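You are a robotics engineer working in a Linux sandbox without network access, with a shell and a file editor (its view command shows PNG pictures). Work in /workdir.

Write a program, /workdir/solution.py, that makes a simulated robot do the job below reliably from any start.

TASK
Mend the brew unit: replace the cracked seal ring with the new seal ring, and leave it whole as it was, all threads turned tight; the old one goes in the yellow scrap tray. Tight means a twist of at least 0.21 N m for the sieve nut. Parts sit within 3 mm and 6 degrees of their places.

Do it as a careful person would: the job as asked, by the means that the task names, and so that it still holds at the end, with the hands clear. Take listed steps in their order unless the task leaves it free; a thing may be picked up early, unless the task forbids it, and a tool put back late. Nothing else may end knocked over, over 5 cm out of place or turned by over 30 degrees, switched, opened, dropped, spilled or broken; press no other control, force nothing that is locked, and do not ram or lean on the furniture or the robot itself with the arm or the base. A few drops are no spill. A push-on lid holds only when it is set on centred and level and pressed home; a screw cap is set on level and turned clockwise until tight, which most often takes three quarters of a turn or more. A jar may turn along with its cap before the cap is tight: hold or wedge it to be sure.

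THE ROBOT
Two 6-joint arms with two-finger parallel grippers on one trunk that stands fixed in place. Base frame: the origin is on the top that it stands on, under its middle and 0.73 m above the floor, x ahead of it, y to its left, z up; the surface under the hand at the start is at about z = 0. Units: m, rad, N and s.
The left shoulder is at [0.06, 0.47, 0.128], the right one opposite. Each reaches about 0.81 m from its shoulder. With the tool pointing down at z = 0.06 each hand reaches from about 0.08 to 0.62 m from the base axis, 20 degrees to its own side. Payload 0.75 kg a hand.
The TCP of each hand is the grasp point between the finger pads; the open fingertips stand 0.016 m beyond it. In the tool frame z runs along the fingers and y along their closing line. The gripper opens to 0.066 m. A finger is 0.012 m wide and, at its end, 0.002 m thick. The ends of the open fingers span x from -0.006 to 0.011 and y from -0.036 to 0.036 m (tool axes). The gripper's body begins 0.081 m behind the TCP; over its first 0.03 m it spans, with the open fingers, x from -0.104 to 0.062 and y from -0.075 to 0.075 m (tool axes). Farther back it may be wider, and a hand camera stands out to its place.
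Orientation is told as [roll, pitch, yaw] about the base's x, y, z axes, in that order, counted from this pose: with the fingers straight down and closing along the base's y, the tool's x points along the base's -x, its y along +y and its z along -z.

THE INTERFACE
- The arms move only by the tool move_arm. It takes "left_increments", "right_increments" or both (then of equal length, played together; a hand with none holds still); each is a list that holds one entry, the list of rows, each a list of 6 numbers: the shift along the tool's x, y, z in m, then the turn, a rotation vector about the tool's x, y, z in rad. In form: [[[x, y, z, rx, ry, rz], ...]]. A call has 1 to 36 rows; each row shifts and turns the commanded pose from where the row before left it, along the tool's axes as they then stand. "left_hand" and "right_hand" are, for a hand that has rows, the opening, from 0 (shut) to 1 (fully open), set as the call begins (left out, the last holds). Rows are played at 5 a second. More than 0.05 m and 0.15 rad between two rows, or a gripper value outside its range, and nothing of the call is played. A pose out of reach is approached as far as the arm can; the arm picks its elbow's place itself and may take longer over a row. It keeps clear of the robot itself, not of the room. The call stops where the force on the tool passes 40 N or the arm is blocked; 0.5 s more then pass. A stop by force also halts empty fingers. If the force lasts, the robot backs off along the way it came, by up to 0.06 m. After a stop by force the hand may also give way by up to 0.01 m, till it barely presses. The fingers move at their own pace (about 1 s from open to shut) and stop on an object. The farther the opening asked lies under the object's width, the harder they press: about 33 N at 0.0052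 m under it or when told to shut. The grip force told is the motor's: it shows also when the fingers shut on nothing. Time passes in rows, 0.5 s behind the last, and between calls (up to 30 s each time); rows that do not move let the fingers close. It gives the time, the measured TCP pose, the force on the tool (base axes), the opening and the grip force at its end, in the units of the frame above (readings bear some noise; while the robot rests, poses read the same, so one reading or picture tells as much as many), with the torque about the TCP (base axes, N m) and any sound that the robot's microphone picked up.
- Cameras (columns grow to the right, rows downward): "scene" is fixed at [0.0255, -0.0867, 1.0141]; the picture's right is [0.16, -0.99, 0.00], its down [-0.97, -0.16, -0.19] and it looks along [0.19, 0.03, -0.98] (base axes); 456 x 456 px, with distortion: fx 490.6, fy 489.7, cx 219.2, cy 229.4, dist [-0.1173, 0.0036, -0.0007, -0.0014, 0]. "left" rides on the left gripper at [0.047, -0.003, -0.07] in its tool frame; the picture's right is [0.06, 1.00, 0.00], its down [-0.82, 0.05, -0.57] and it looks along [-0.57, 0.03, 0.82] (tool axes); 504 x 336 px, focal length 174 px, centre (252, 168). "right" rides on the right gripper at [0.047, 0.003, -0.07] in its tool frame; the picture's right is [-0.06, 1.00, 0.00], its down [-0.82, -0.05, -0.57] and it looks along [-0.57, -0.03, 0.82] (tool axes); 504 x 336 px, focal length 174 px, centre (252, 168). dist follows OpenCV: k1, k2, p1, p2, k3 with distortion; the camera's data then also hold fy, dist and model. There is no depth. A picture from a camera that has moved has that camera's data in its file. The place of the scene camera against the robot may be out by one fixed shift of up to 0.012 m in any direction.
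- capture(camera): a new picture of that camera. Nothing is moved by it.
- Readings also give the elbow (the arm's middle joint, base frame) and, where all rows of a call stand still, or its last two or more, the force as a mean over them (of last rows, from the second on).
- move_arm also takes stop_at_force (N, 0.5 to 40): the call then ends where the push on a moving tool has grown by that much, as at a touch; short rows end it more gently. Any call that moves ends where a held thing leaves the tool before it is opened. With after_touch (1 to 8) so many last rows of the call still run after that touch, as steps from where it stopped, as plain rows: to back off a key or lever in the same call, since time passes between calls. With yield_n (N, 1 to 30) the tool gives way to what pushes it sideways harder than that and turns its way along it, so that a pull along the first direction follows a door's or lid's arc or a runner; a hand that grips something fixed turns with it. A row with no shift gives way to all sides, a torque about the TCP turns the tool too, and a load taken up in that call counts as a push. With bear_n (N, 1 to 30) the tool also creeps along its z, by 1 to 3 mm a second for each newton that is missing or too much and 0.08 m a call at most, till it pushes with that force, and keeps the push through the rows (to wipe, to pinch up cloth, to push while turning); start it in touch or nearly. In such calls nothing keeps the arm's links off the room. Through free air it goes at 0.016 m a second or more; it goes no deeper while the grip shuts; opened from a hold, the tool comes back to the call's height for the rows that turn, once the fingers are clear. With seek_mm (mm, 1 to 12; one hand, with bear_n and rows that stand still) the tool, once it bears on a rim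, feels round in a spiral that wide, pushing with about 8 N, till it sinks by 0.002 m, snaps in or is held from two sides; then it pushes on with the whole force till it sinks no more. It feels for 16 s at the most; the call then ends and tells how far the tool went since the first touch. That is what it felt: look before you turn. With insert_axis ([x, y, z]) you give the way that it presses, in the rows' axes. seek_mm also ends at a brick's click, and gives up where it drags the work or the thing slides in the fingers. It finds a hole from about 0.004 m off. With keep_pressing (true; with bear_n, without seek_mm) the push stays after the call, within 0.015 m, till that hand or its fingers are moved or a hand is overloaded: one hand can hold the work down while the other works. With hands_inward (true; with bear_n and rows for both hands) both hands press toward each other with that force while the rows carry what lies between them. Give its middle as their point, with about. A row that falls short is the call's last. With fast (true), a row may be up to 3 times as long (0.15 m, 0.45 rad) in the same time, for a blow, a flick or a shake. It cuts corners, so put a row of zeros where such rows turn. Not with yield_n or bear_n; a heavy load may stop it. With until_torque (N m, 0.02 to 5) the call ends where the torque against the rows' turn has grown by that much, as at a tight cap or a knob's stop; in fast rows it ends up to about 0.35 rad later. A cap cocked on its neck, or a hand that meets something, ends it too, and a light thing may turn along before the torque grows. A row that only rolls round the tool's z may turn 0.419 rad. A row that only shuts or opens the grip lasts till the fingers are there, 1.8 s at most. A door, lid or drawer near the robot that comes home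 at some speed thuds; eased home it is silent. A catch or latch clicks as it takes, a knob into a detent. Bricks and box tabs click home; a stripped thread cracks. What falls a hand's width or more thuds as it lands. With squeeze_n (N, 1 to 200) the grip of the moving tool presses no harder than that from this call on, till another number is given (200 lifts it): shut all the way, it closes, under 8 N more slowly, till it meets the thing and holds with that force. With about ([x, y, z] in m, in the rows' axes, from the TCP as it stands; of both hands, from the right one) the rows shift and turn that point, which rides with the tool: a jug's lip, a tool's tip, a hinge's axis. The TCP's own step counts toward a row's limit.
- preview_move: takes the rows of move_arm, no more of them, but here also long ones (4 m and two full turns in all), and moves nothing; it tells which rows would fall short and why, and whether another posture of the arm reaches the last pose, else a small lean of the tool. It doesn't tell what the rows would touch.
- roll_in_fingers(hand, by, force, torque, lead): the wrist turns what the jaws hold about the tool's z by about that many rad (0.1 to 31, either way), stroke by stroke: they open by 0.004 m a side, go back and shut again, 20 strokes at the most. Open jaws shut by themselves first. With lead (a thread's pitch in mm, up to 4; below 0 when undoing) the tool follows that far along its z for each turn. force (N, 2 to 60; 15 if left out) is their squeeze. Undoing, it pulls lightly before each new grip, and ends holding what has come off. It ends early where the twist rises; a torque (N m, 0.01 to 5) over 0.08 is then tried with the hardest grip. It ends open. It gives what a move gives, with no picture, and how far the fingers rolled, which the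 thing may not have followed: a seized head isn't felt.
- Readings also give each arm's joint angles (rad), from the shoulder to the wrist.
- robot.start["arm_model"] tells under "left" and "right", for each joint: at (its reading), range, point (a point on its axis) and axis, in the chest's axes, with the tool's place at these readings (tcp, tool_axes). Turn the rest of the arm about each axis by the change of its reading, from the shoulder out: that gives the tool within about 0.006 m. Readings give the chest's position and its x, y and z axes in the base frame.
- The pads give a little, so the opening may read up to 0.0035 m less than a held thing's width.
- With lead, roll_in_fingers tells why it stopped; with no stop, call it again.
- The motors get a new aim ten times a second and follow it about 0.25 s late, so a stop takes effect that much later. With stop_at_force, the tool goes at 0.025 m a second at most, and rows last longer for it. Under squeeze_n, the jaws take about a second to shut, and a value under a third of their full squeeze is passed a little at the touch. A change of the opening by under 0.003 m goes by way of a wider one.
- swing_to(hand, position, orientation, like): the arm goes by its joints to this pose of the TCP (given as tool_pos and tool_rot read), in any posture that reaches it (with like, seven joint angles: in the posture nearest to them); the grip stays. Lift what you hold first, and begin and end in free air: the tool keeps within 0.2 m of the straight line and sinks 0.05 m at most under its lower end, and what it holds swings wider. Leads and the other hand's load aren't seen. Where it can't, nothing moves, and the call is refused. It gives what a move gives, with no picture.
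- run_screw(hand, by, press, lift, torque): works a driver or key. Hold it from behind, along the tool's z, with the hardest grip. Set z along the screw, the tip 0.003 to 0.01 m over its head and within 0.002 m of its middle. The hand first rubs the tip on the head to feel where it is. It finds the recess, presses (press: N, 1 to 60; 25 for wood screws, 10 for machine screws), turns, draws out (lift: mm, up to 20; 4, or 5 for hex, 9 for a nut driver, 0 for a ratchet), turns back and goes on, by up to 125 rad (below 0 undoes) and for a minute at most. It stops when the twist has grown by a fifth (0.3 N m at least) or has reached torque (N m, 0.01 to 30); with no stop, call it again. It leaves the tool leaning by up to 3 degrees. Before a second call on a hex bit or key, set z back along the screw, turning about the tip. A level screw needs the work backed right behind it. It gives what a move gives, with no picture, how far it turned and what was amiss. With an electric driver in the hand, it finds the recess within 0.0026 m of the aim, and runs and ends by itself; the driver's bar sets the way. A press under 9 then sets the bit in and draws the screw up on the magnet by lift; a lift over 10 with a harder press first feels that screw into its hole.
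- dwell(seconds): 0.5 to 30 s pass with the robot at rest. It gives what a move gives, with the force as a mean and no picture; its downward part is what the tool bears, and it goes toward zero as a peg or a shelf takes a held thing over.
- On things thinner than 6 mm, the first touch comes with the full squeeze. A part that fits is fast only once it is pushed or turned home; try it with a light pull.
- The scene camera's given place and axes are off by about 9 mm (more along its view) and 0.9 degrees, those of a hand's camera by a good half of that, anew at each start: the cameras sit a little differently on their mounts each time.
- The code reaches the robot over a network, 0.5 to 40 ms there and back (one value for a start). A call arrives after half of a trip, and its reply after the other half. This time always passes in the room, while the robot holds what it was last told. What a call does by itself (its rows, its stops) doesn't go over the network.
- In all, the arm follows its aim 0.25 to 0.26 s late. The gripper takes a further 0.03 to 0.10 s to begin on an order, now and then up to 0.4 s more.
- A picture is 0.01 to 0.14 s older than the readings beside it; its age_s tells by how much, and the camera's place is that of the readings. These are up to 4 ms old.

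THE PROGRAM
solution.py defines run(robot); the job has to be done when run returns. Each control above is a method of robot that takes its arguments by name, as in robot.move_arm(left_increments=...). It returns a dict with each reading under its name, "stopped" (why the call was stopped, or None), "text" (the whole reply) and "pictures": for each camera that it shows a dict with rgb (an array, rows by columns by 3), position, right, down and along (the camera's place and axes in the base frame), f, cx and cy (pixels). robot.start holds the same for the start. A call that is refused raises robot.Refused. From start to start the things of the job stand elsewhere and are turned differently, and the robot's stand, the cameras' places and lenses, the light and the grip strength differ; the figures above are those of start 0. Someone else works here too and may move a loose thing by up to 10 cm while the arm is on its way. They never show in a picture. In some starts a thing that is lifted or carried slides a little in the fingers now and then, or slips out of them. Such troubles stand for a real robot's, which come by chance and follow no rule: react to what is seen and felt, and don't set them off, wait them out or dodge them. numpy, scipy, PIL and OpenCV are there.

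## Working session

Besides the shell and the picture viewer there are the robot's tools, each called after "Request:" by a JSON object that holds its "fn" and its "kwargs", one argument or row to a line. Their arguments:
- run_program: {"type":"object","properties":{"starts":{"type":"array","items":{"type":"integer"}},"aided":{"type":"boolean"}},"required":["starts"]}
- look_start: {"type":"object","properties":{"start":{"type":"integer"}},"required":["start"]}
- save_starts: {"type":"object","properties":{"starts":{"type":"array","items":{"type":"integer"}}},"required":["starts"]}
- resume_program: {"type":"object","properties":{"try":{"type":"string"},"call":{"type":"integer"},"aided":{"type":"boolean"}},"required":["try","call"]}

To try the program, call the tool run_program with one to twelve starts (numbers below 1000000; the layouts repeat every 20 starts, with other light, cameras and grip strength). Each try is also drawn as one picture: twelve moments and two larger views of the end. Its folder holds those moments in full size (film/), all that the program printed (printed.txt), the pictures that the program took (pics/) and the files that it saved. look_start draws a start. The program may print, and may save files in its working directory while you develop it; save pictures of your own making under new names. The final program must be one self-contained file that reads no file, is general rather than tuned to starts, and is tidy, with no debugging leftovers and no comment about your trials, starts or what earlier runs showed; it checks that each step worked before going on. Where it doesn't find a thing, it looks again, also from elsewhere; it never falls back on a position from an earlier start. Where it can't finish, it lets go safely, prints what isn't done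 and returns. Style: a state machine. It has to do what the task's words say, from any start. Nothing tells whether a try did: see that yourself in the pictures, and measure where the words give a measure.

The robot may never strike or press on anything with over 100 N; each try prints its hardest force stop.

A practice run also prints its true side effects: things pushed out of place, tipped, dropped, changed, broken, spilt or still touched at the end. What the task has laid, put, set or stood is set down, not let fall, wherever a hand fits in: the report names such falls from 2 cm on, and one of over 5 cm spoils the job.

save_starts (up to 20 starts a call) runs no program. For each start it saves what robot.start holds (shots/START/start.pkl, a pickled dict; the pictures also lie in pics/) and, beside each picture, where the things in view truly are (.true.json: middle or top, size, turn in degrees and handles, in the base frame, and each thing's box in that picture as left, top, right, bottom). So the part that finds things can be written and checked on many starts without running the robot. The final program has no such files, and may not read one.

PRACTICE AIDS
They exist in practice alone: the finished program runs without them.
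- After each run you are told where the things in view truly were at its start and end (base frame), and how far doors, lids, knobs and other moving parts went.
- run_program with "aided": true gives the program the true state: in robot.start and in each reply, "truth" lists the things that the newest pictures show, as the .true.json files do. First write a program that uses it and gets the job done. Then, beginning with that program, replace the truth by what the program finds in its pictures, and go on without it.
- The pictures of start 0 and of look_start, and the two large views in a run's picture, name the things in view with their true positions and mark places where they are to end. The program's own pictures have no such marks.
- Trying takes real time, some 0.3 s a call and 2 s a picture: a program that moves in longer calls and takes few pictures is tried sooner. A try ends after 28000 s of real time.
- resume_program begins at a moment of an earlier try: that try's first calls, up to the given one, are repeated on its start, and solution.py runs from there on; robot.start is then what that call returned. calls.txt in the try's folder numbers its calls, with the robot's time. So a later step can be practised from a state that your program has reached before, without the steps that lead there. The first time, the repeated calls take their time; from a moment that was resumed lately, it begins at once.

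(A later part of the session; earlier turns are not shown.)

```bash
cd /workdir; cat src/e_job.py | tail -n +431
```

```text
        """The pose that has the held part level on the stud's axis at that height, and the part's way there."""
        arm = self.worker
        self.check_hold(arm)
        picture = self.see_in_hand(arm)
        if picture is None or abs(arm.upright) > (0.13 if arm.held is NUT else 0.4):
            raise Trouble(f"the {arm.held.name} lies askew in the hand")
        wanted = pose(apply(self.see_unit(picture), UP * height), rot(UP * self.stack_yaw))
        note("align", arm.held.name, gap(arm.tool @ arm.hold, wanted)[:5] * 1000)
        return wanted @ inv(arm.hold), gap(arm.tool @ arm.hold, wanted)

    def lower_onto_stack(self, entry, *heights):
        """Line the held part up with its underside at the entry's height, and lower it in stages."""
        arm, part = self.worker, self.worker.held
        self.visit(arm, self.stud + UP * (STUD_TOP + 0.012 + part.radius * norm(arm.hold[:2, 2]) + part.grasp),
                   self.stack_yaw)
        for _ in range(3):
            goal, error = self.over_stud(entry)
            if norm(error[:2]) < 0.0006 and abs(error[2]) < 0.002 and norm(error[3:5]) < 0.03:
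                break
            arm.move(goal, step=0.01)
            self.check_hold(arm)
            arm.settle(goal, 0.0006)
        level = entry
        for height in heights:
            for _ in range(4):
                self.check_hold(arm)
                arm.move(raised(goal, height - level), step=0.002)
                (goal, error), level = self.over_stud(height), height
                if error[2] > -0.003 or norm(error[:2]) > 0.003:
                    break
                arm.move(raised(goal, -error[2] - 0.001))
            if norm(error[:2]) > 0.003 or error[2] < -0.004 or norm(error[3:5]) > 0.2:
                raise Trouble(f"the {part.name} does not go on")

    def check_seat(self, part):
        highest = part.seat + (0.003 if part is SIEVE else 0.002)
        if not (self.see_on_stack(part) and self.on_stud(part) and self.stack[part][2, 3] < highest):
            raise Trouble(f"the {part.name} does not sit in its place")
        self.stack[part] = pose(UP * part.seat)

    def on_stud(self, part):
        return part in self.stack and norm(self.stack[part][:2, 3]) < 0.003 and self.stack[part][2, 2] > 0.99

    def seat(self, part, *heights):
        arm = self.worker
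        self.fetch(arm, part)
        self.lower_onto_stack(*heights, part.seat)
        arm.let_go()
        self.stack[part] = pose(UP * part.seat)
        arm.move(raised(arm.tool, 0.03), step=0.01)
        self.check_seat(part)


# ---------------------------------------------------------------- the job

STROKE = 5.2                    # rad of one turn of the wrist
LEAD = 0.001 / (2 * np.pi)      # how far the nut travels for each rad
NUT_FREE = 0.116                # height of the nut's underside where the thread ends
TIGHT = 0.34                    # N m: well over what is asked, since the reading is rough
PATIENCE = 9                    # how often a state may fail


class Job(Workshop):
    """The state machine. Each state does one step, checks it and returns the next state."""

    def __init__(self, robot):
        super().__init__(robot)
        self.pictures = []
        self.scrapped = self.tight = False
        self.resume = None

    def work(self, state, mishaps):
        failures = collections.Counter()
        step_back = {self.face_unit: self.find_unit, self.measure_unit: self.find_unit,
                     self.run_nut_down: self.unscrew_nut, self.tighten_nut: self.run_nut_down}
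        while state:
            note("STATE", state.__name__)
            try:
                state = state()
            except mishaps as mishap:
                print(f"{state.__name__}: {mishap}")
                note("TROUBLE", mishap)
                failures[state] += 3 if isinstance(mishap, Lost) else 1
                if state == self.give_up:
                    return
                if failures[state] >= PATIENCE:
                    self.resume = self.give_up
                elif state != self.recover:
                    self.resume = state if failures[state] % 2 else step_back.get(state, state)
                state = self.recover if failures[self.recover] < PATIENCE else self.give_up

    # ------------------------------------------------------------ getting to know the table

    def find_unit(self):
        self.survey, self.table, self.pictures = None, None, []
        for arm in self.arms:
            arm.zeros = np.zeros(6)
            self.rest(arm)
            self.pictures.append((arm, arm.joints, arm.look()))
        for lookouts in (LOOKOUTS[:2], LOOKOUTS[2:]):
            for arm, picture in self.tour(self.arms, lookouts):
                self.sight_unit(arm, picture)
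            if self.survey:
                self.worker = min(self.arms, key=lambda arm: arm.distance(self.stud))
                return self.face_unit
        raise Lost("the unit is nowhere to be seen")

    def face_unit(self):
        """Let each hand see the unit, twice if it can."""
        for arm in (self.other(self.worker), self.worker):
            x, y = max(self.stud[0], LOOKOUTS[0][0]), self.stud[1] * np.sign(arm.chain.shoulder[1])
            for back, yaw in ((0.19, -1.57), (0.13, -1.57), (0.16, -1.3), (0.16, -1.85)):
                if self.survey.count(arm) < 2:
                    self.sight_unit(*next(self.tour([arm], [(x, y + back, yaw)])))
            if not self.survey.count(arm):
                raise Trouble(f"the {arm.side} camera does not make out the unit")
        return self.measure_unit

    def sight_unit(self, arm, picture):
        self.pictures.append((arm, arm.joints, picture))
        for nut in sightings(picture, NUT, NUT.seat):
            if self.survey and norm((nut - self.stud)[:2]) > 0.1:
                continue
            yaw, turn = (self.survey.place[2], 0.25) if self.survey else (0.0, np.pi)
            fit = search_unit(picture, inv(picture.camera) @ pose(nut * [1, 1, 0], rot(UP * yaw)), turn)
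            note("sight", arm.side, fit.share, fit.hits)
            if fit.share > 0.74 and fit.hits > 120:
                unit = picture.camera @ fit.frame
                self.survey = self.survey or Survey(self.arms, [*unit[:2, 3], np.arctan2(unit[1, 0], unit[0, 0])])
                self.survey.add(arm, fit)
                return

    def measure_unit(self):
        arm = self.worker
        for back, z, turn in ((-0.01, 0.2, -0.7), (0.03, 0.2, 0.5), (0.0, 0.17, 0.0)):
            self.visit(arm, self.stud + rot(UP * self.stack_yaw) @ [-back, 0, z], self.stack_yaw + turn)
            picture = arm.look()
            guess = inv(picture.camera) @ self.survey.unit
            fit = picture.fit(whole_unit_edges, lambda x: guess @ twist(x), [0.01] * 3 + [0.03] * 3, (8, 6, 4, 3, 2, 2))
            note("measure", fit.share, fit.x * 1000)
            if fit.share > 0.65:
                self.survey.add(arm, fit)
            self.pictures.append((arm, arm.joints, picture))
        if fit.share < 0.65 or norm(fit.x[:3]) > 0.005:
            raise Trouble("the views of the unit do not agree")
        return self.map_table

    def map_table(self):
        self.table = Table(self.survey.unit, [arm.chain.shoulder for arm in self.arms])
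        for arm, joints, picture in self.pictures:
            picture.camera = arm.chain.forward(joints + arm.zeros) @ arm.mount
            self.table.known |= picture.colours_at(GRID) == TABLE
        for _, _, picture in self.pictures:
            self.table.update(picture, [NEW_RING])
        if self.table.tray is None:
            self.find_tray()
        self.find(NEW_RING)
        return self.unscrew_nut

    # ------------------------------------------------------------ taking the stack apart

    def reach_for_nut(self, yaw):
        """Set the open fingers round the nut on the stud, and give the place of its underside."""
        arm = self.worker
        _, unit = self.look_at_stack()
        place = apply(unit, UP * max(self.stack[NUT][2, 3], NUT.seat))
        arm.roll(yaw - arm.yaw)
        arm.move(pointing(place + UP * NUT.grasp, yaw), step=0.008)
        return place

    def grip_nut(self, place, yaw, squeeze):
        arm = self.worker
        if abs(yaw - arm.yaw) > 0.5:
            arm.grip(0.045)
            arm.roll(yaw - arm.yaw, rate=0.41)
        arm.settle(pointing(place + UP * NUT.grasp, yaw), 0.0012)
        arm.grip(0, squeeze)
        if not arm.grips_across(NUT):
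            raise Trouble("the nut is not between the fingers")

    def leave_nut(self):
        arm = self.worker
        arm.let_go()
        arm.roll(self.stack_yaw - arm.yaw)

    def unscrew_nut(self):
        arm = self.worker
        self.tight = False
        if not (self.see_on_stack(NUT) and self.on_stud(NUT)):
            return self.park_nut
        yaw = arm.bearing(self.stud) - STROKE / 2
        place = self.reach_for_nut(yaw)
        for _ in range(12):
            self.grip_nut(place, yaw, 200)
            arm.roll(STROKE, rate=0.41)
            note("undo", (arm.tool[:3, 3] - place) * 1000, arm.read("force"), arm.read("wrist_torque"), arm.reply["stopped"])
            place[2] += STROKE * LEAD
            if place[2] > NUT_FREE and arm.grips(NUT):
                place[2], start, before = NUT_FREE, arm.chain.forward(arm.aim), arm.tool[2, 3]
                arm.move(raised(start, 0.007), step=0.004, in_touch=True)
                note("pull", (arm.tool[2, 3] - before) * 1000, arm.read("force"))
                if arm.tool[2, 3] > before + 0.003 and not arm.reply["stopped"]:
                    self.close_on(arm, NUT, pose(arm.position - UP * NUT.grasp))
                    arm.move(raised(start, 0.02), step=0.008, in_touch=True)
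                    self.check_hold(arm)
                    return self.park_nut
                if not arm.grips(NUT):
                    raise Trouble("the nut is not between the fingers")
                arm.move(start, in_touch=True)
        raise Trouble("the nut does not come off")

    def park_nut(self):
        self.find(NUT)
        if self.on_stud(NUT):
            return self.unscrew_nut
        self.park(NUT)
        return self.park_sieve

    def park_sieve(self):
        self.park(SIEVE)
        return self.seat_new_ring if self.scrapped else self.scrap_old_ring

    def scrap_old_ring(self):
        """Lay the cracked ring in the tray. If it slipped in, it is laid anew, provided the fingers fit round it."""
        table = self.table
        self.find(OLD_RING)
        arm = self.serving(table.tray[:3, 3])
        slipped_in = table.in_tray(OLD_RING) and not self.scrapped
        self.scrapped = table.in_tray(OLD_RING)
        if not self.scrapped or (slipped_in and self.plan_grasp(arm, OLD_RING)[3] > 0):
            self.fetch(arm, OLD_RING)
            self.find_tray()
            arm = arm if arm.distance(table.tray[:3, 3]) < REACH + 0.02 else self.serving(table.tray[:3, 3])
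            self.fetch(arm, OLD_RING)
            self.lay_down(arm, table.tray[:3, 3] + UP * TRAY_FLOOR, YELLOW)
            self.find(OLD_RING)
            self.scrapped = table.in_tray(OLD_RING)
        if not self.scrapped:
            raise Trouble("the cracked ring is not in the tray")
        return self.withdraw if self.tight else self.seat_new_ring

    # ------------------------------------------------------------ putting it together

    def seat_new_ring(self):
        self.seat(NEW_RING, 0.103)
        return self.seat_sieve

    def seat_sieve(self):
        self.seat(SIEVE, STUD_TOP + 0.003, STUD_TOP - 0.008)
        return self.start_nut

    def start_nut(self):
        arm = self.worker
        self.find(NUT)
        if not self.on_stud(NUT):
            self.fetch(arm, NUT)
            self.lower_onto_stack(STUD_TOP + 0.003, NUT_FREE - 0.001)
            arm.roll(arm.bearing(self.stud) - STROKE / 2 - arm.yaw, until_torque=0.15)
            note("start", arm.tool[:3, 3] * 1000, arm.read("force"), arm.read("wrist_torque"), arm.reply["stopped"])
            self.leave_nut()
        return self.run_nut_down

    def run_nut_down(self):
        arm = self.worker
        if not (self.see_on_stack(NUT) and self.on_stud(NUT)):
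            raise Trouble("the nut is not on the stud")
        yaw = arm.bearing(self.stud) + STROKE / 2
        place = self.reach_for_nut(yaw)
        for _ in range(12):
            self.grip_nut(place, yaw, 15)
            arm.move(raised(arm.chain.forward(arm.aim), -0.001), in_touch=True)
            arm.roll(-STROKE, 0.35 if place[2] > NUT.seat + 0.0016 else 0.15, until_torque=0.12)
            note("down", (arm.tool[:3, 3] - place) * 1000, arm.read("force"), arm.read("wrist_torque"), arm.reply["stopped"])
            if arm.reply["stopped"]:
                break
            place[2] = max(place[2] - STROKE * LEAD, NUT.seat)
        else:
            raise Trouble("the nut does not run down")
        self.leave_nut()
        self.check_seat(NUT)
        return self.tighten_nut

    def tighten_nut(self):
        arm = self.worker
        yaw = arm.bearing(self.stud) + 1.0
        place = self.reach_for_nut(yaw)
        arm.settle(pointing(place + UP * NUT.grasp, yaw), 0.0008)
        arm.roll(-0.3, rate=0.1)
        friction = arm.read("wrist_torque")[2]
        arm.grip(0)
        torques = [0.0]
        while min(torques[-2:]) < TIGHT and torques[-1] < TIGHT + 0.08 and len(torques) < 30 and arm.grips(NUT):
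            arm.roll(-np.clip((TIGHT - torques[-1]) / 2, 0.03, 0.1))
            torques.append(arm.read("wrist_torque")[2] - friction)
        note("tight", friction, np.array(torques) * 100)
        self.leave_nut()
        if max(torques) < TIGHT - 0.04:
            raise Trouble("the nut does not get tight")
        self.check_seat(NUT)
        self.tight = True
        return self.withdraw

    # ------------------------------------------------------------ ending

    def withdraw(self):
        for arm in self.arms:
            self.rest(arm)
            self.table.update(arm.look(), [OLD_RING])
        if not self.table.in_tray(OLD_RING):
            return self.scrap_old_ring
        print("The brew unit is mended.")
        return None

    def recover(self):
        """Get the hands free and empty."""
        for arm in self.arms:
            if arm.held and not arm.grips(arm.held):
                arm.held, self.lost_at = None, arm.tool[:3, 3]
            if not arm.held and arm.read("width") > 0.003:
                arm.let_go()
            if arm.tool[2, 3] < OVERVIEW:
                arm.move(arm.reaching(arm.position + UP * 0.035, arm.yaw, arm.pitch), step=0.008)
            if arm.held:
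                self.lay_aside(arm)
            else:
                arm.let_go()
        return self.resume

    def give_up(self):
        steps = {"the cracked ring is not in the tray": self.scrapped and self.table.in_tray(OLD_RING),
                 "the new ring is not fitted": self.on_stud(NEW_RING),
                 "the sieve is not in the unit": self.on_stud(SIEVE),
                 "the nut is not tightened": self.tight}
        print("Not done:", "; ".join(step for step, done in steps.items() if not done))
        for arm in self.arms:
            if arm.held:
                arm.move(raised(arm.tool, arm.held.grasp - arm.tool[2, 3]), step=0.005, stop_at_force=12)
                arm.let_go()
        for arm in self.arms:
            self.rest(arm)
        return None


def note(*words):
    pass


def run(robot):
    job = Job(robot)
    job.work(job.find_unit, (Trouble, robot.Refused))
```

```bash
cd /workdir; cat src/c_things.py
```

```text
# ---------------------------------------------------------------- the things

# The unit's frame lies on the table under the stud, its y pointing away from the brew chamber.
PLATE = np.array([[-0.0599, -0.1507], [0.0599, -0.1507], [0.0599, 0.0694], [-0.0599, 0.0694]])
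PLATE_TOP = 0.004
CHAMBER = (0.0, -0.0884)
HOUSING = np.array([[-0.04, -0.13, 0.0], [0.04, 0.047, 0.066]])
PISTON = np.array([[-0.024, -0.024, 0.07], [0.024, 0.024, 0.105]])
STUD_TOP = 0.118
TRAY = np.array([[-0.05, -0.065, 0.0], [0.05, 0.065, 0.025]])
TRAY_FLOOR = 0.004
MAST = np.array([[-0.2, -0.022], [0.018, 0.022]])
TALLEST = 0.25
CLOSE, NEAR = 0.18, 0.3   # from how far a camera tells how a part lies, and makes out one that is not flat
LOWEST_GRASP = 0.0193     # height of the TCP that keeps the fingertips just clear


def behind(box, eye, edges):
    """Which edge points a box hides from the eye."""
    rays = edges[:, :3] - eye
    cuts = (box[:, None] - eye) / np.where(np.abs(rays) < 1e-9, 1e-9, rays)
    enters, leaves = cuts.min(0).max(1), cuts.max(0).min(1)
    return (enters < leaves) & (enters < 1) & (leaves > 0)


def unit_edges(eye):
    corners = np.c_[PLATE, [PLATE_TOP] * 4]
    edges = np.vstack([segment(a, b, int(norm(b - a) / 0.005)) for a, b in zip(corners, np.roll(corners, -1, 0))]
                      + [circle(0.0253, 0.0689, 36, CHAMBER), circle(0.0209, 0.0689, 36, CHAMBER)])
    return edges[~behind(HOUSING, eye, edges) & ~behind(PISTON, eye, edges)]


def whole_unit_edges(eye):
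    return np.vstack([unit_edges(eye), circle(0.0141, 0.1248, 36), circle(0.0246, 0.1091, 36)])


def search_unit(picture, guess, turn):
    """Fit the whole unit in a picture from a guess of its frame whose yaw may be off by the given turn."""
    slopes = picture.slopes(1.5) * picture.free[..., None, None]
    steps = np.arange(-0.02, 0.021, 0.004)
    shifts = np.array(list(itertools.product(steps, steps, (-0.02, -0.007, 0.007, 0.02))))
    eye = inv(guess)[:3, 3] - UP * NUT.seat
    shifts[:, :2] += shifts[:, 2:] * eye[:2] / eye[2]
    starts = []
    for yaw in np.arange(-turn, turn + 1e-3, 0.05):
        turned = pose(axes=rot(UP * yaw))
        edges = unit_edges(inv(guess @ turned)[:3, 3])[::2]
        _, normals = picture.trace(guess @ turned, edges)
        at = picture.pixels(apply(guess, apply(turned, edges[:, :3])[None] + shifts[:, None]))
        score = np.minimum(norm(np.einsum("spcd,pd->spc", picture.sample(slopes, at), normals)), 8).mean(1)
        starts += [(score[k], guess @ pose(shifts[k]) @ turned) for k in np.argsort(-score)[:4]]
    starts.sort(key=lambda start: -start[0])
    fits = [picture.fit(whole_unit_edges, lambda x: frame @ twist(x), [0.03] * 3 + [0.08] * 3, (6, 5, 4, 3, 2, 2))
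            for _, frame in starts[:12]]
    return max(fits, key=lambda fit: fit.hits)


class Part:
    """A round part. Its frame lies in the middle of its underside."""

    def __init__(self, name, colour, radius, bore, height, waist, seat, rims, rims_below=(), fine_rims=()):
        self.name, self.colour = name, colour
        self.rims, self.rims_below = rims, rims_below    # as seen from above and, if it has a wrong side, from below
        self.fine_rims = fine_rims                       # those that show only in the hand
        self.radius, self.bore, self.height = radius, bore, height
        self.waist = waist    # height of the middle of its outer side
        self.seat = seat      # height of its underside in the unit
        self.grasp = max(LOWEST_GRASP, waist + PINCH[2])

    def edges(self, eye, fine=False):
        if self.rims_below and eye[2] < self.waist:
            return turned_edges(self.rims_below, eye)
        return turned_edges([*self.rims, *self.fine_rims] if fine else self.rims, eye)

    def middle(self, frame):
        return apply(frame, UP * self.waist)

    def foot(self, frame):
        """The point under its middle at the height of its lowest edge."""
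        z = min(frame[2, 3], apply(frame, UP * self.height)[2]) - self.radius * norm(frame[:2, 2])
        return np.r_[self.middle(frame)[:2], z]

    def grasp_position(self, frame, yaw, pitch):
        position = self.middle(frame) - rot(UP * yaw) @ FINGERS_DOWN @ PINCH
        return np.r_[position[:2], max(position[2], self.foot(frame)[2] + LOWEST_GRASP + dip(pitch))]


RING_RIMS = [(0.027, 0.0064, "far"), (0.027, 0.0015, "near"), (0.0207, 0.007, "near"), (0.0207, 0.0005, "far")]
OLD_RING = Part("cracked ring", BROWN, 0.027, 0.0207, 0.008, 0.004, 0.092, RING_RIMS)
NEW_RING = Part("new ring", RED, 0.027, 0.0207, 0.008, 0.004, 0.092, RING_RIMS)
SIEVE = Part("sieve", GREY, 0.0246, 0.0035, 0.01, 0.005, 0.1,
             [(0.0245, 0.0094, "far"), (0.0245, 0.0082, "near"), (0.0245, 0.0, "near"), (0.0035, 0.0086, "both")],
             fine_rims=[(0.024, 0.0098, "near"), (0.0042, 0.0099, "both")])
NUT = Part("nut", YELLOW, 0.014, 0.0033, 0.016, 0.0095, 0.11,
           [(0.014, 0.015, "far"), (0.0139, 0.0156, "near"), (0.014, 0.005, "near"), (0.0035, 0.015, "both")],
           [(0.014, 0.0066, "far"), (0.0139, 0.006, "near"), (0.014, 0.016, "near"), (0.0035, 0.001, "both"),
            (0.0073, 0.0006, "both")])


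def search_part(picture, part, guess, span, rise, tilts=(0.0,), lean=0.006):
    """Fit a part in a picture from a guess of its frame.

    It may be off by span along that frame's x and y and by rise along its z; tilts are turns about its y to try.
    """
    slopes = picture.slopes(1.0) * picture.free[..., None, None]
    edges_from = functools.partial(part.edges, fine=norm(guess[:3, 3]) < 0.12)
    spans = np.r_[np.broadcast_to(span, 2), rise]
    counts = (spans / [1.3, 1.3, 2.6] * picture.focal / norm(guess[:3, 3])).astype(int)
    xs, ys, zs = (np.arange(-count, count + 1) * size / max(count, 1) for size, count in zip(spans, counts))

    def frame_of(x):
        return guess @ pose(UP * part.waist) @ twist(x) @ pose(-UP * part.waist)

    starts = []
    for tilt in tilts:
        frame = frame_of([0, 0, 0, 0, tilt, 0])
        edges = edges_from(inv(frame)[:3, 3])[::2]
        _, normals = picture.trace(frame, edges)
        for z in zs:
            level = np.array(list(itertools.product(xs, ys, [z])))
            at = picture.pixels(apply(frame, edges[:, :3])[None] + (level @ guess[:3, :3].T)[:, None])
            score = np.minimum(norm(np.einsum("spcd,pd->spc", picture.sample(slopes, at), normals)), 12).mean(1)
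            starts.append((score.max(), np.r_[level[score.argmax()], 0, tilt, 0]))
    starts.sort(key=lambda start: -start[0])
    spread = [*spans, lean, max(lean, *np.abs(tilts)), 1e-3]
    fits = [picture.fit(edges_from, frame_of, spread, (2, 2, 2, 2), x) for _, x in starts[:8]]
    return max(fits, key=lambda fit: fit.hits)


def tinted(picture, part, frame, z):
    """What share of a part shows, at that height, a colour that it can have."""
    shown = picture.sample(picture.colours, picture.pixels(apply(frame, circle(part.radius - 0.003, z)[:, :3])))
    return np.isin(shown, [part.colour, GLARE, HIDDEN] + [TABLE] * (part.colour == GREY)).mean()


def perforated(picture, frame):
    """Whether the sieve, its frame given in the camera's axes, shows the face with the holes."""
    face = np.vstack([circle(radius, SIEVE.height) for radius in np.linspace(0.011, 0.02, 8)])[:, :3]
    soft = cv2.GaussianBlur(picture.rgb.min(2).astype(np.float32), (0, 0), 0.5)
    specks = cv2.morphologyEx(soft, cv2.MORPH_BLACKHAT, np.ones((3, 3), np.uint8))
    return np.percentile(picture.sample(specks, picture.pixels(apply(frame, face))), 85) > 2.6


def nut_on_side(picture, place):
    """The nut's frame if the patch of its colour at a place is as long and narrow as its side, else None."""
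    cells = (GRID[:61, :61] - GRID[30, 30]) / 3 + place + UP * NUT.radius
    patch = cv2.morphologyEx((picture.colours_at(cells) == NUT.colour).astype(np.uint8),
                             cv2.MORPH_CLOSE, np.ones((5, 5)))
    if patch.sum() < 400:
        return None
    spreads, axes = np.linalg.eigh(np.cov(cells[patch > 0].T))
    _, narrow, long = 4 * np.sqrt(np.abs(spreads))
    note("patch", narrow * 1000, long * 1000)
    if abs(long - 0.031) > 0.005 or narrow > 0.9 * long:
        return None
    return pose(cells[patch > 0].mean(0), rot(np.cross(UP, axes[:, 1]) * np.pi / 2)) @ pose(-UP * NUT.waist)


def search_lying(picture, part, place, propped):
    """The frame of a part at a place, or None. It leans only if propped; how it lies shows only from close by."""
    seen, sight = inv(picture.camera), picture.camera[:3, 3] - place
    over = pose(UP * part.height, rot([np.pi, 0, 0]))

    def merit(fit):
        return fit.share * (fit.hits > 30) - 0.6 * (1 - tinted(picture, part, fit.frame, part.waist))

    fit = search_part(picture, part, seen @ pose(place), 0.007, 0.005)
    if part is NUT and norm(sight) < NEAR:
        flipped = search_part(picture, part, seen @ pose(place) @ over, 0.007, 0.005)
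        fit = flipped if flipped.hits > 1.08 * fit.hits else fit
    best = merit(fit)
    for tilt in (0.2, 0.45, 0.8):
        doubt = 0.05 + 0.1 * min(tilt, 0.45)
        if best + doubt > 0.86 or norm(sight) > NEAR or (best > 0.66 and not propped):
            break
        lift = part.radius * np.sin(tilt) - part.waist * (1 - np.cos(tilt))
        for yaw in np.linspace(0, 2 * np.pi, 4 + int(8 * np.sin(tilt)), endpoint=False):
            guess = seen @ pose(place + sight * lift / sight[2], rot(UP * yaw))
            leaning = search_part(picture, part, guess, 0.006 + 0.008 * np.sin(tilt), 0.004, (tilt,), 0.15)
            if merit(leaning) - doubt > best:
                fit, best = leaning, merit(leaning) - doubt
    frame = picture.camera @ fit.frame
    note("lying", part.name, place[:2] * 1000, best, frame[:3, 2] * 100)
    standing = nut_on_side(picture, place) if part is NUT and best < 0.68 else None
    if standing is not None:
        frame = standing
    elif best < 0.58:
        return None
    if norm(sight) > CLOSE:
        return pose(part.middle(frame) * [1, 1, 0])
    if part is not SIEVE:
        return frame
    frame[:3, 3] += sight / sight[2] * max(-0.003 - part.foot(frame)[2], 0)     # its chamfer can make it seem far
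    return frame if perforated(picture, fit.frame) else frame @ over


def find_on_stack(picture, unit, part):
    """The frame, in the unit's, of a part that lies on the stack or of a ring that hangs from it, or None."""
    unit = inv(picture.camera) @ unit
    # Ways to lie: yaw, how far off the axis and below the seat, tilts about y and about x, and the odds.
    ways = [(0.0, 0.0003, 0.004, (-0.1, 0.0, 0.1), 0.05, 1.3), (0.0, 0.02, 0.002, (-0.25, 0.0, 0.25), 0.2, 1.0)]
    if part.rims is RING_RIMS:
        ways += [(yaw, 0.02, 0.01, (-0.6, 0.6), 0.2, 0.9) for yaw in np.arange(6) * np.pi / 6]
    best, frame = 0.5, None
    for yaw, span, sag, tilts, lean, odds in ways:
        if best > 0.9 * odds:
            break
        fit = search_part(picture, part, unit @ pose(UP * (part.seat + 0.005), rot(UP * yaw)), span, 0.01, tilts, lean)
        note("fits", yaw, fit.x[:5] * 1000, fit.hits, fit.share, tinted(picture, part, fit.frame, part.height))
        lying = inv(unit) @ fit.frame
        likely = (fit.share > 0.45 and lying[2, 3] > part.seat - sag
                  and tinted(picture, part, fit.frame, part.height) > 0.7)
        if likely and odds * fit.share > best:
            best, frame = odds * fit.share, lying
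    if frame is None and part is NUT:
        places = [apply(inv(picture.camera @ unit), place) for place in sightings(picture, part, part.seat + 0.002)]
        frame = next((pose(place) for place in places if 0.008 < norm(place[:2]) < 0.03), None)
    return frame


# ---------------------------------------------------------------- the table seen from above

CELL = 0.0025
GRID = np.moveaxis(np.mgrid[-0.2:0.7:CELL, -0.85:0.85:CELL, 0:1][..., 0], 0, -1)


def cell_of(points):
    index = np.round((points[..., :2] - GRID[0, 0, :2]) / CELL).astype(int)
    return tuple(np.moveaxis(np.clip(index, 0, np.array(GRID.shape[:2]) - 1), -1, 0))


def outside(corners, points):
    """How far points lie outside the rectangle that spans the corners; inside it is below zero."""
    low, high = corners.min(0)[:2], corners.max(0)[:2]
    return np.maximum(low - points[..., :2], points[..., :2] - high).max(-1)


def likeness(colours, colour, body, around):
    """How well, up to 1, a shape of that colour fits at each cell."""
    votes = np.where(colours == colour, 0.5, -0.5) * (colours > GLARE)
    return cv2.filter2D(votes, -1, body / body.sum() - around / around.sum())


def sightings(picture, part, z):
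    """Places, the likeliest first, where a patch of the part's colour and shape shows at that height."""
    r = np.hypot(*np.mgrid[-17:18, -17:18]) * CELL
    colours = picture.colours_at(GRID + UP * (z + 0.7 * part.height))
    score = likeness(np.where(colours == GLARE, GREY, colours) if part is SIEVE else colours, part.colour,
                     (r >= part.bore) & (r <= part.radius),
                     (r < part.bore - 0.006) | (np.abs(r - part.radius - 0.01) < 0.004))
    score[score < np.where(norm(GRID - picture.camera[:3, 3]) < NEAR, 0.3, 0.55)] = 0
    places = []
    while score.max() > 0 and len(places) < 6:
        places.append(GRID.reshape(-1, 3)[score.argmax()] + UP * z)
        score[norm(GRID[..., :2] - places[-1][:2]) < 0.03] = 0
    return places


def find_tray(picture):
    """The tray's frame, or None."""
    rim, foot = (picture.colours_at(GRID + UP * z) for z in TRAY[::-1, 2])
    colours = np.where(rim == YELLOW, foot, rim)
    colours[colours == OLD_RING.colour] = HIDDEN
    best, frame = 0.7, None
    for yaw in np.arange(0, np.pi, 0.1) if (colours == YELLOW).sum() > 1000 else ():
        beyond = outside(TRAY, (GRID[:85, :85] - GRID[42, 42]) @ rot(UP * yaw))
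        score = likeness(colours, YELLOW, beyond < 0, (beyond > 0.002) & (beyond < 0.015))
        if score.max() > best:
            best, frame = score.max(), pose(GRID.reshape(-1, 3)[score.argmax()], rot(UP * yaw))
    return frame


class EdgeSearch:
    """The search for a ring or the sieve that stands on its edge.

    The sieve then mirrors the table and one picture tells little, so votes for its outline are summed over pictures.
    """

    AXES = [rot(UP * yaw) @ rot([0, tilt, 0]) for yaw in np.arange(16) * np.pi / 16 for tilt in (-1.15, 1.15, 1.57)]
    ODDS = 0.18                # what a fair view must bring for a place to gain
    LIKELY, SURE = 0.2, 0.8    # sums of votes

    def __init__(self, table, part, region):
        relief = np.maximum(table.relief(without=part), table.fixed[..., None])
        self.part, self.heights = part, relief[..., 0]
        middles = GRID + UP * (relief[..., :1] + part.radius - 0.001)
        self.middles = middles[region & (relief[..., 1] <= PLATE_TOP)]
        stable = [(axes[2, 2] < 0.1) | (relief[cell_of(self.middles - 0.02 * axes[:, 2])][:, 1] > 0.012)
                  for axes in self.AXES]
        self.votes = np.where(stable, 0.0, -np.inf)

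    def add(self, picture):
        eye, grain = picture.camera[:3, 3], picture.grain(self.part.colour)
        pixels = picture.pixels(apply(inv(picture.camera), self.middles))
        ranges = norm(eye - self.middles)
        shown = (picture.sample(picture.free, pixels) > 0) & (ranges < min(0.55, 2 * eye[2]))
        sight = np.linspace(self.middles[shown], eye, 30)
        shown[shown] = (self.heights[cell_of(sight)] < sight[..., 2]).all(0)
        busy = shown & (picture.sample(cv2.blur(np.abs(grain), (21, 21)), pixels) > 0.1)
        for votes, axes in zip(self.votes, self.AXES):
            facing = (eye - self.middles) @ axes[:, 2] / ranges
            tried = busy & np.isfinite(votes)
            edges = self.outlines(self.middles[tried], axes, np.sign(facing[tried]))
            at, normals = picture.trace(inv(picture.camera), edges.reshape(-1, 6))
            wanted = ((normals @ [1, -1j]) ** 2).reshape(edges.shape[:2])
            wanted -= wanted.mean(1, keepdims=True)     # so that straight lines bring nothing
            votes[tried] += (picture.sample(grain, at).reshape(wanted.shape) * wanted).real.mean(1)
            votes[shown] -= self.ODDS * np.minimum(2 * np.abs(facing[shown]), 1)

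    def outlines(self, middles, axes, sides):
        """For each place, the edge of the face on the given side and the top of the other face's."""
        rim = (circle(self.part.radius, 0, 20).reshape(-1, 3) @ axes.T).reshape(-1, 6)
        front = sides[:, None, None] * np.r_[axes[:, 2] * self.part.waist, 0, 0, 0]
        edges = np.concatenate([rim + front, rim[rim[:, 2] > 0.3 * self.part.radius] - front], 1)
        return edges + np.c_[middles, 0 * middles][:, None]

    def viewpoints(self):
        """Places round the likeliest ones, for a closer look."""
        votes = self.votes.max(0)
        for _ in range(6):
            if votes.max(initial=0) > self.LIKELY:
                middle = self.middles[votes.argmax()]
                votes[norm(self.middles - middle) < 0.05] = 0
                yield from middle + circle(0.05, 0, 4)[:, :3]

    def best(self, least):
        """The frame with the most votes, or None if they are too few."""
        if self.votes.max(initial=0) < least:
            return None
        way, place = np.unravel_index(self.votes.argmax(), self.votes.shape)
        note("edge", self.votes.max(), self.middles[place] * 1000, self.AXES[way][:, 2] * 100)
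        return pose(self.middles[place], self.AXES[way]) @ pose(-UP * self.part.waist)


def hand_points():
    """Points on the hand's undersides, in tool axes."""
    levels = [(-0.017, -0.009, 0.003, 0.038), (0.0, -0.013, 0.008, 0.052), (0.02, -0.018, 0.018, 0.075),
              (0.055, -0.07, 0.035, 0.03), (0.081, -0.062, 0.104, 0.075), (0.11, 0.104, 0.135, 0.03),
              (0.15, -0.045, 0.11, 0.045), (0.22, -0.045, 0.045, 0.045)]
    return np.array([(-x, y, -z) for z, back, front, half in levels
                     for x in np.linspace(back, front, int((front - back) / 0.02) + 2)
                     for y in np.linspace(-half, half, int(half / 0.01) + 2)])


class Table:
    """What is known of the table top: where it was seen bare, where the loose things lie and how high it all stands."""

    HAND = hand_points()
    MARGINS = np.arange(0, 0.036, 0.005)

    def __init__(self, unit, shoulders):
        local = apply(inv(unit), GRID)
        from_arms = np.min([norm((GRID - shoulder)[..., :2]) for shoulder in shoulders], 0)
        self.known = (outside(PLATE, local) < 0.02) | (norm(GRID) < 0.08) | (from_arms < 0.15)
        walls = np.minimum(0.07, 0.09 - local[..., 1])
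        self.fixed = np.select(
            [outside(MAST, GRID) < 0, from_arms < 0.06, norm(local) < NEW_RING.radius, norm(GRID) < 0.038,
             outside(HOUSING, local) < 0.002, norm(GRID) < 0.052, outside(PLATE, local) < 0],
            [1.0, 0.2, STUD_TOP, 0.1, walls, 0.05, PLATE_TOP]).astype(np.float32)
        self.parts = {}
        self.tray = None
        self.refuted = []     # places where a part could not be had or laid

    def heights(self):
        """Heights of the robot and the unit; what else hides the table is taken to rise steeply from its front."""
        unknown = ~self.known
        if self.tray is not None:
            unknown &= outside(TRAY, apply(inv(self.tray), GRID)) > 0.015
        unknown = cv2.morphologyEx(unknown.astype(np.uint8), cv2.MORPH_OPEN, np.ones((7, 7)))
        depth = GRID[..., 0] - np.maximum.accumulate(np.where(unknown, -1.0, GRID[..., 0]), 0)
        guessed = np.minimum(1.75 * depth, 8 * CELL * cv2.distanceTransform(unknown, cv2.DIST_L2, 5))
        return np.maximum(self.fixed, np.minimum(guessed, TALLEST).astype(np.float32))

    def locate(self, picture, part, expected=()):
        """The frame of a part that lies on the table in this picture, or None."""
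        relief, eye = self.relief(without=part), picture.camera[:3, 3]
        places = sightings(picture, part, 0.0)
        for wanted in expected:
            places.sort(key=lambda place: norm(place - wanted))
            places.insert(sum(norm(place - wanted) < 0.02 for place in places), wanted)
        for place in places:
            sight = np.linspace(place + UP * 0.03, eye, 100)
            in_view = norm(place - eye) < min(0.55, 2.5 * eye[2]) and (relief[cell_of(sight)][:, 0] < sight[:, 2]).all()
            if part.colour == YELLOW and abs(outside(TRAY, apply(inv(self.tray), place))) < 0.012:
                continue
            if in_view and sum(norm(place - refuted) < 0.015 for refuted in self.refuted) < 2:
                frame = search_lying(picture, part, place,
                                     relief[cell_of(place)][self.MARGINS < part.radius + 0.006].any())
                if frame is not None:
                    return frame
        return None

    def update(self, picture, parts, expected=()):
        """Take in a picture: more of the bare table, and the places of the tray and of these parts."""
        self.known |= picture.colours_at(GRID) == TABLE
        tray = find_tray(picture)
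        if tray is not None:
            self.tray = tray
        for part in parts:
            frame = self.locate(picture, part, expected)
            if frame is not None:
                self.parts[part] = frame

    def relief(self, without=None):
        """The heights of all things but one part, widened by each of the margins."""
        heights = self.heights()
        if self.tray is not None:
            beyond = outside(TRAY, apply(inv(self.tray), GRID))
            heights[beyond < 0.001] = np.where(beyond < -0.004, TRAY_FLOOR, TRAY[1, 2])[beyond < 0.001]
        for part, frame in self.parts.items():
            under = norm((GRID - part.middle(frame))[..., :2]) < part.radius + 0.003
            heights[under] = 0 if part is without else part.height + 2 * part.radius * norm(frame[:2, 2])
        sizes = 2 * np.round(self.MARGINS / CELL).astype(int) + 1
        return np.stack([cv2.dilate(heights, cv2.getStructuringElement(cv2.MORPH_ELLIPSE, (size, size)))
                         for size in sizes], -1)

    def clearance(self, relief, tools):
        """How far the hand is above everything at each pose, for each of the margins."""
        tools = np.array(tools)
        points = self.HAND @ tools[:, :3, :3].transpose(0, 2, 1) + tools[:, None, :3, 3]
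        return (points[..., 2:] - relief[cell_of(points)]).min(1)

    def room(self, relief, tools):
        """How much room the hand has to its sides at each pose; below zero it touches something."""
        return np.r_[-0.02, self.MARGINS][(self.clearance(relief, tools) > -0.001).sum(1)]

    def floor(self, part):
        """The height of what a part lies on."""
        return TRAY_FLOOR if self.in_tray(part) else min(self.fixed[cell_of(part.middle(self.parts[part]))], PLATE_TOP)

    def in_tray(self, part):
        if self.tray is None or part not in self.parts:
            return False
        return outside(TRAY, part.middle(inv(self.tray) @ self.parts[part])) < 0.005 - part.radius
```

```bash
cd /workdir; cat src/a_geom.py src/d_arm.py; cat dev/release.py
```

```text
"""Replace the seal ring of the brew unit.

A state machine (Job) finds the unit, unscrews the nut, lifts off the sieve, lays the cracked
ring in the scrap tray, seats the new ring and the sieve, and turns the nut tight.

The arm nearer to the unit works on it; the other serves what that arm cannot reach. The arms'
readings are off, so every grasp and every fit is guided by edges measured in the hand cameras.
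"""
import collections
import functools
import itertools

import cv2
import numpy as np
from scipy.ndimage import maximum_filter1d
from scipy.optimize import least_squares
from scipy.spatial.transform import Rotation


# ---------------------------------------------------------------- geometry

UP = np.array([0.0, 0.0, 1.0])
FINGERS_DOWN = np.diag([-1.0, 1.0, -1.0])
PINCH = np.array([0.002, 0.0, 0.012])     # where the fingertips hold a part, in tool axes


def rot(vector):
    return cv2.Rodrigues(np.asarray(vector, float))[0]


def unrot(matrix):
    return Rotation.from_matrix(matrix).as_rotvec()


def pose(position=(0, 0, 0), axes=np.eye(3)):
    frame = np.eye(4)
    frame[:3, :3] = axes
    frame[:3, 3] = position
    return frame


def twist(x):
    return pose(x[:3], rot(x[3:6]))


def untwist(frame):
    return np.r_[frame[:3, 3], unrot(frame[:3, :3])]


def inv(frame):
    return pose(-frame[:3, :3].T @ frame[:3, 3], frame[:3, :3].T)


def apply(frame, points):
    return np.asarray(points) @ frame[:3, :3].T + frame[:3, 3]


def gap(frame, goal):
    """Shift and turn, in base axes, that lead from one pose to another."""
    return np.r_[goal[:3, 3] - frame[:3, 3], unrot(goal[:3, :3] @ frame[:3, :3].T)]


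def pointing(position, yaw, pitch=0.0):
    """The tool's pose with the fingers down, then pitched about the pinch; above zero its back goes forward."""
    return pose(position, rot(UP * yaw) @ FINGERS_DOWN) @ pose(PINCH, rot([0, pitch, 0])) @ pose(-PINCH)


def dip(pitch):
    """How much lower the fingertips' corner comes at a pitch."""
    return 0.005 * (np.cos(pitch) - 1) + 0.006 * abs(np.sin(pitch))


def pitch_of(up):
    """The pitch at which a direction, given in tool axes, points up."""
    return np.arctan2(up[0], -up[2])


def raised(frame, height):
    return pose(UP * height) @ frame


def norm(vectors):
    return np.linalg.norm(vectors, axis=-1)


def wrap(angle):
    return (angle + np.pi) % (2 * np.pi) - np.pi


class Chain:
    """Kinematics of one arm."""

    JOINTS = [0, 1, 3, 4, 5, 6]

    def __init__(self, model, chest):
        self.at, self.limits, self.points, self.axes = (
            np.array(model[key], float)[self.JOINTS] for key in ("at", "range", "point", "axis"))
        self.axes /= norm(self.axes)[:, None]
        self.points += chest
        left, _, right = np.linalg.svd(np.array(model["tool_axes"]).T)
        self.tool = pose(np.add(model["tcp"], chest), left @ right)
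        self.shoulder = self.points[1]

    def links(self, q):
        """The tool's pose, and each joint's axis and a point on it."""
        frame, axes, points = np.eye(4), [], []
        for axis, point, turn in zip(self.axes, self.points, q - self.at):
            axes.append(frame[:3, :3] @ axis)
            points.append(apply(frame, point))
            turned = rot(axis * turn)
            frame = frame @ pose(point - turned @ point, turned)
        return frame @ self.tool, np.array(axes), np.array(points)

    def forward(self, q):
        return self.links(q)[0]

    def solve(self, goal, q):
        """Joint angles near q that reach the goal, or None."""
        for _ in range(30):
            tool, axes, points = self.links(q)
            error = gap(tool, goal)
            if np.abs(error).max() < 1e-5:
                return q
            jac = np.vstack([np.cross(axes, tool[:3, 3] - points).T, axes.T])
            step = jac.T @ np.linalg.solve(jac @ jac.T + 1e-5 * np.eye(6), error)
            q = np.clip(q + step * min(1.0, 0.4 / np.abs(step).max()), *self.limits.T)
        return None


# ---------------------------------------------------------------- the arms

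FULL_OPENING = 0.066
WRIST = np.array([0.0, 0.0, -0.2])
WRIST_REACH = 0.585
LONGEST_ROW = 0.049
STILL = [0.0] * 6


class Trouble(Exception):
    """A step did not work."""


class Lost(Trouble):
    """A thing was sought from everywhere in vain."""


class Arm:
    """One arm with its camera. Poses are true ones: the joints' zero errors are taken out."""

    def __init__(self, robot, side):
        self.robot, self.side, self.reply = robot, side, robot.start
        self.chain = Chain(robot.start["arm_model"][side], robot.start["chest position"])
        self.zeros = np.zeros(6)
        self.lean = np.zeros(6)
        self.mount = None
        self.held = None      # the part in the hand
        self.hold = None      # that part's frame in tool axes
        self.square = False   # whether the part lay flat and was taken across its middle
        self.resting = False
        self.take(robot.start)
        self.aim = self.q
        self.roll_sign = -np.sign(self.chain.axes[5] @ self.chain.tool[:3, 2])

    def read(self, name):
        return self.reply[f"{self.side}_{name}"]

    def take(self, reply):
        self.reply = reply
        told = pose(self.read("tool_pos"), Rotation.from_euler("xyz", self.read("tool_rot")).as_matrix() @ FINGERS_DOWN)
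        joints = np.array(self.read("joint angles"))[Chain.JOINTS]
        solved = self.chain.solve(told, joints)
        self.joints = joints if solved is None else solved

    @property
    def q(self):
        return self.joints + self.zeros

    @property
    def tool(self):
        return self.chain.forward(self.q)

    @property
    def yaw(self):
        tool = self.tool
        bearing = self.bearing(tool[:3, 3])
        return bearing + wrap(np.arctan2(-tool[0, 1], tool[1, 1]) - bearing)

    @property
    def pitch(self):
        return pitch_of(self.tool[2, :3])

    @property
    def position(self):
        """Where the TCP would be at no pitch."""
        return apply(self.tool, PINCH) - rot(UP * self.yaw) @ FINGERS_DOWN @ PINCH

    @property
    def upright(self):
        """The pitch at which the held part is the right way up."""
        return wrap(pitch_of(self.hold[:3, 2]) - 0.7) + 0.7

    def bearing(self, position):
        """The yaw at which the wrist is in the middle of its range."""
        return np.arctan2(*(position - self.chain.shoulder)[1::-1])

    def distance(self, positions):
        return norm((positions - self.chain.shoulder)[..., :2])

    def reaches(self, tools):
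        return norm(tools[..., :3, :3] @ WRIST + tools[..., :3, 3] - self.chain.shoulder) < WRIST_REACH

    def elbow_room(self, position, turns, pitch):
        """How much nearer to the arm's own base the hand could work, at yaws counted from the bearing."""
        leaning = np.interp(pitch * np.cos(turns), [-0.8, -0.35, 0.0, 0.4], [0.1, 0.07, 0.0, -0.032])
        return self.distance(position) - 0.145 - 0.045 * np.abs(np.sin(turns)) - leaning

    def reaching(self, position, yaw, pitch=0.0):
        """That pose, slanted outward if the arm is else too short."""
        axis = np.cross(position - self.chain.shoulder, UP) / self.distance(position)
        for slant in np.arange(0, 0.8, 0.02):
            tool = pose(position, rot(axis * slant)) @ pointing(0 * UP, yaw, pitch)
            if self.reaches(tool):
                return tool
        raise Trouble(f"the {self.side} arm does not reach")

    def play(self, q):
        """How far each joint trails its command through friction."""
        reach = self.distance(self.chain.forward(q)[:3, 3])
        return np.array([0.001, np.clip(0.026 * reach - 0.0015, 0.003, 0.014), 0.0045, 0.0008, 0.0005, 0.0])

    def send(self, rows, **options):
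        for first in range(0, len(rows), 36):
            self.take(self.robot.move_arm(**{f"{self.side}_increments": [rows[first:first + 36]]}, **options))
            if self.reply["stopped"]:
                self.aim, self.lean = self.q, np.zeros(6)
                break

    def plan(self, goals, step):
        """Joint angles along straight lines from the present aim through the goals."""
        q, path = self.aim, []
        start = self.chain.forward(q)
        for goal in goals:
            way = gap(start, goal)
            count = int(max(norm(way[:3]) / step, norm(way[3:]) / 0.11)) + 1
            for share in np.arange(1, count + 1) / count:
                q = self.chain.solve(pose(start[:3, 3] + share * way[:3], rot(share * way[3:]) @ start[:3, :3]), q)
                if q is None:
                    raise Trouble(f"the {self.side} arm does not reach")
                path.append(q)
            start = goal
        return path

    def move(self, *goals, step=0.035, rock=0.03, in_touch=False, **options):
        """Go through the goals, leading each joint by its friction.

        Rocking the wrist a little makes the arm take up small steps that it would else ignore.
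        In touch with something, the move goes on from the last aim, not from the readings.
        """
        if not in_touch:
            self.aim = self.q
        path = self.plan(goals, step)
        path += path[-1:] * 2
        command = self.chain.forward(self.aim - self.zeros + self.lean * self.play(self.aim))
        rows = []
        for k, q in enumerate(path, 1 - len(path)):
            self.lean = np.clip(self.lean + (q - self.aim) / 0.001, -1, 1)
            roll = rock * (-1) ** k * (k < 0 and norm(q - self.aim) < 0.06)
            following = self.chain.forward(q - self.zeros + self.lean * self.play(q)) @ pose(axes=rot(UP * roll))
            row = untwist(inv(command) @ following)
            if norm(row[:3]) > LONGEST_ROW:
                row[:3] /= 2
                rows.append(row[:3].tolist() + STILL[3:])
            rows.append(row.tolist())
            command, self.aim = following, q
        self.send(rows + [STILL], **options)

    def settle(self, goal, tolerance=0.0006, tries=4):
        for _ in range(tries):
            if norm(gap(self.tool, goal)[:3]) < tolerance or self.bears():
                break
            self.move(goal)

    def roll(self, angle, rate=0.35, **options):
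        """Turn the wrist alone; above zero is anticlockwise seen from above."""
        count = int(abs(angle) / rate) + 1
        self.aim = self.aim + [0, 0, 0, 0, 0, angle * self.roll_sign]
        self.send([[0.0] * 5 + [-angle / count]] * count + [STILL], **options)

    def grip(self, width, squeeze=200):
        self.send([STILL], squeeze_n=squeeze, **{f"{self.side}_hand": float(np.clip(width / FULL_OPENING, 0, 1))})

    def bears(self):
        """Whether the hand presses down on something."""
        return bool(self.reply["stopped"]) or self.read("force")[2] > 14

    def grips(self, part):
        """Whether the opening fits the part. A nut that lay on its side may be held by its faces."""
        return self.grips_across(part) or (part is NUT and 0.0075 < self.read("width") < 2 * part.radius)

    def grips_across(self, part):
        return abs(self.read("width") + 0.001 - 2 * part.radius) < 0.005

    def let_go(self, width=FULL_OPENING):
        self.grip(width)
        self.held = None

    def look(self):
        picture = Picture(self.robot.capture(camera=self.side)["pictures"][self.side])
        if self.mount is None:
            self.mount = find_mount(picture, inv(self.chain.forward(self.joints)) @ picture.camera, self.read("width"))
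        if self.mount is None:
            raise Trouble(f"the {self.side} camera does not make out the fingers")
        picture.camera = self.tool @ self.mount
        picture.hide_fingers(self.mount, self.read("width"))
        return picture


class Survey:
    """The unit's place and both arms' zero errors, fitted to all views of the unit."""

    def __init__(self, arms, place):
        self.arms, self.views = arms, []
        self.place = np.array(place, float)

    @property
    def unit(self):
        return pose([*self.place[:2], 0], rot(UP * self.place[2]))

    def count(self, arm):
        return sum(self.arms[view[0]] is arm for view in self.views)

    def add(self, arm, fit):
        tool = inv(fit.frame) @ inv(arm.mount)
        lever = np.eye(6)
        lever[:3, 3:] = np.cross(np.eye(3), tool[:3, 3])
        noise = np.linalg.inv(fit.info) * 4 + lever @ np.diag([0.0005] * 3 + [0.003] * 3) ** 2 @ lever.T
        self.views.append((self.arms.index(arm), arm.joints, arm.mount @ fit.frame,
                           np.linalg.cholesky(np.linalg.inv(noise)).T))

        def misfit(x):
            unit = pose([x[0], x[1], 0], rot(UP * x[2]))
            zeros = x[3:].reshape(2, 6)
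            return np.concatenate([x[3:] / 0.05] + [
                weight @ untwist(inv(self.arms[k].chain.forward(joints + zeros[k]) @ seen) @ unit)
                for k, joints, seen, weight in self.views])

        x = least_squares(misfit, np.r_[self.place, self.arms[0].zeros, self.arms[1].zeros], x_scale=0.01).x
        self.place, self.arms[0].zeros, self.arms[1].zeros = x[:3], x[3:9], x[9:]
import glob,re,ast
src=''.join(open(f).read() for f in sorted(glob.glob('/workdir/src/*.py')))
src=src.replace('def note(*words):\n    pass\n\n\n','')
src=''.join(l for l in src.splitlines(True) if not re.match(r'\s*note\(',l))
assert 'note(' not in src; ast.parse(src)
open('/workdir/solution.py','w').write(src); print(len(src.splitlines()),'lines; longest',max(map(len,src.splitlines())))
```

```bash
cd /workdir; ls runs | tail -30; cat dev/droptest.py; cat dev/stub.py; cat dev/build.py; for d in runs/04[7-9]* runs/050*; do echo == $d; grep -n "edge\|nowhere" $d/printed.txt | head -20; done
```

```text
046_start112
046_start113
046_start114
046_start115
046_start116
046_start117
046_start118
046_start119
046_start120
046_start121
047_start60
047_start61
047_start62
047_start63
047_start64
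047_start65
047_start66
047_start67
047_start68
047_start69
048_start103
049_start103
050_start64
050_start66
050_start67
050_start70
050_start71
050_start72
050_start73
050_start74
import sys; sys.path.insert(0,'/workdir/dev')
import drv,sol,numpy as np
from sol import *
def run(robot):
    rng=np.random.default_rng(int(abs(sum(robot.start['left_tool_rot'])*1e5+robot.start['left_force'][0]*100))); n=[0]
    sol.PATIENCE=12
    def scrap_old_ring(s):
        a=s.worker
        while n[0]<8:
            s.fetch(a,SIEVE); n[0]+=1
            t=np.pi/2+rng.uniform(-0.5,1.1); d=rng.uniform(0.025,0.075)
            s.visit(a,s.stud+[d*np.cos(t),d*np.sin(t),0.152],s.stack_yaw+rng.uniform(-.4,.4))
            sol.note('INJECT',n[0],(a.tool[:3,3]-s.stud)*1000)
            a.let_go(); s.visit(a,s.stud+[0,0,.155],s.stack_yaw); s.lost_at=a.tool[:3,3]
            s.find(SIEVE); sol.note('FOUND',n[0],SIEVE in s.stack)
        s.fetch(a,SIEVE); s.lay_aside(a); sol.note('ALLDONE')
    sol.Job.scrap_old_ring=scrap_old_ring
    drv.run(robot)
import sys; sys.path.insert(0,'/workdir/dev')
from drv import run
import glob
src=''.join(open(f).read() for f in sorted(glob.glob('/workdir/src/*.py')))
open('/workdir/dev/sol.py','w').write(src)
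== runs/047_start60
1:scrap_old_ring: the sieve is nowhere to be seen
2:scrap_old_ring: the sieve is nowhere to be seen
== runs/047_start61
1:scrap_old_ring: the sieve is nowhere to be seen
3:scrap_old_ring: the sieve is nowhere to be seen
== runs/047_start62
== runs/047_start63
== runs/047_start64
1:scrap_old_ring: the sieve is nowhere to be seen
2:scrap_old_ring: the sieve is nowhere to be seen
== runs/047_start65
== runs/047_start66
1:scrap_old_ring: the sieve is nowhere to be seen
2:scrap_old_ring: the sieve is nowhere to be seen
== runs/047_start67
1:scrap_old_ring: the sieve is nowhere to be seen
2:scrap_old_ring: the sieve is nowhere to be seen
== runs/047_start68
1:scrap_old_ring: the sieve is nowhere to be seen
2:scrap_old_ring: the sieve is nowhere to be seen
== runs/047_start69
== runs/048_start103
== runs/049_start103
== runs/050_start64
3:scrap_old_ring: the sieve is nowhere to be seen
7:scrap_old_ring: the sieve is nowhere to be seen
== runs/050_start66
7:scrap_old_ring: the sieve is nowhere to be seen
== runs/050_start67
2:scrap_old_ring: the sieve is nowhere to be seen
== runs/050_start70
== runs/050_start71
== runs/050_start72
9:scrap_old_ring: the sieve is nowhere to be seen
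11:scrap_old_ring: the sieve is nowhere to be seen
== runs/050_start73
== runs/050_start74
4:scrap_old_ring: the sieve is nowhere to be seen
6:scrap_old_ring: the sieve is nowhere to be seen
7:scrap_old_ring: the sieve is nowhere to be seen
```

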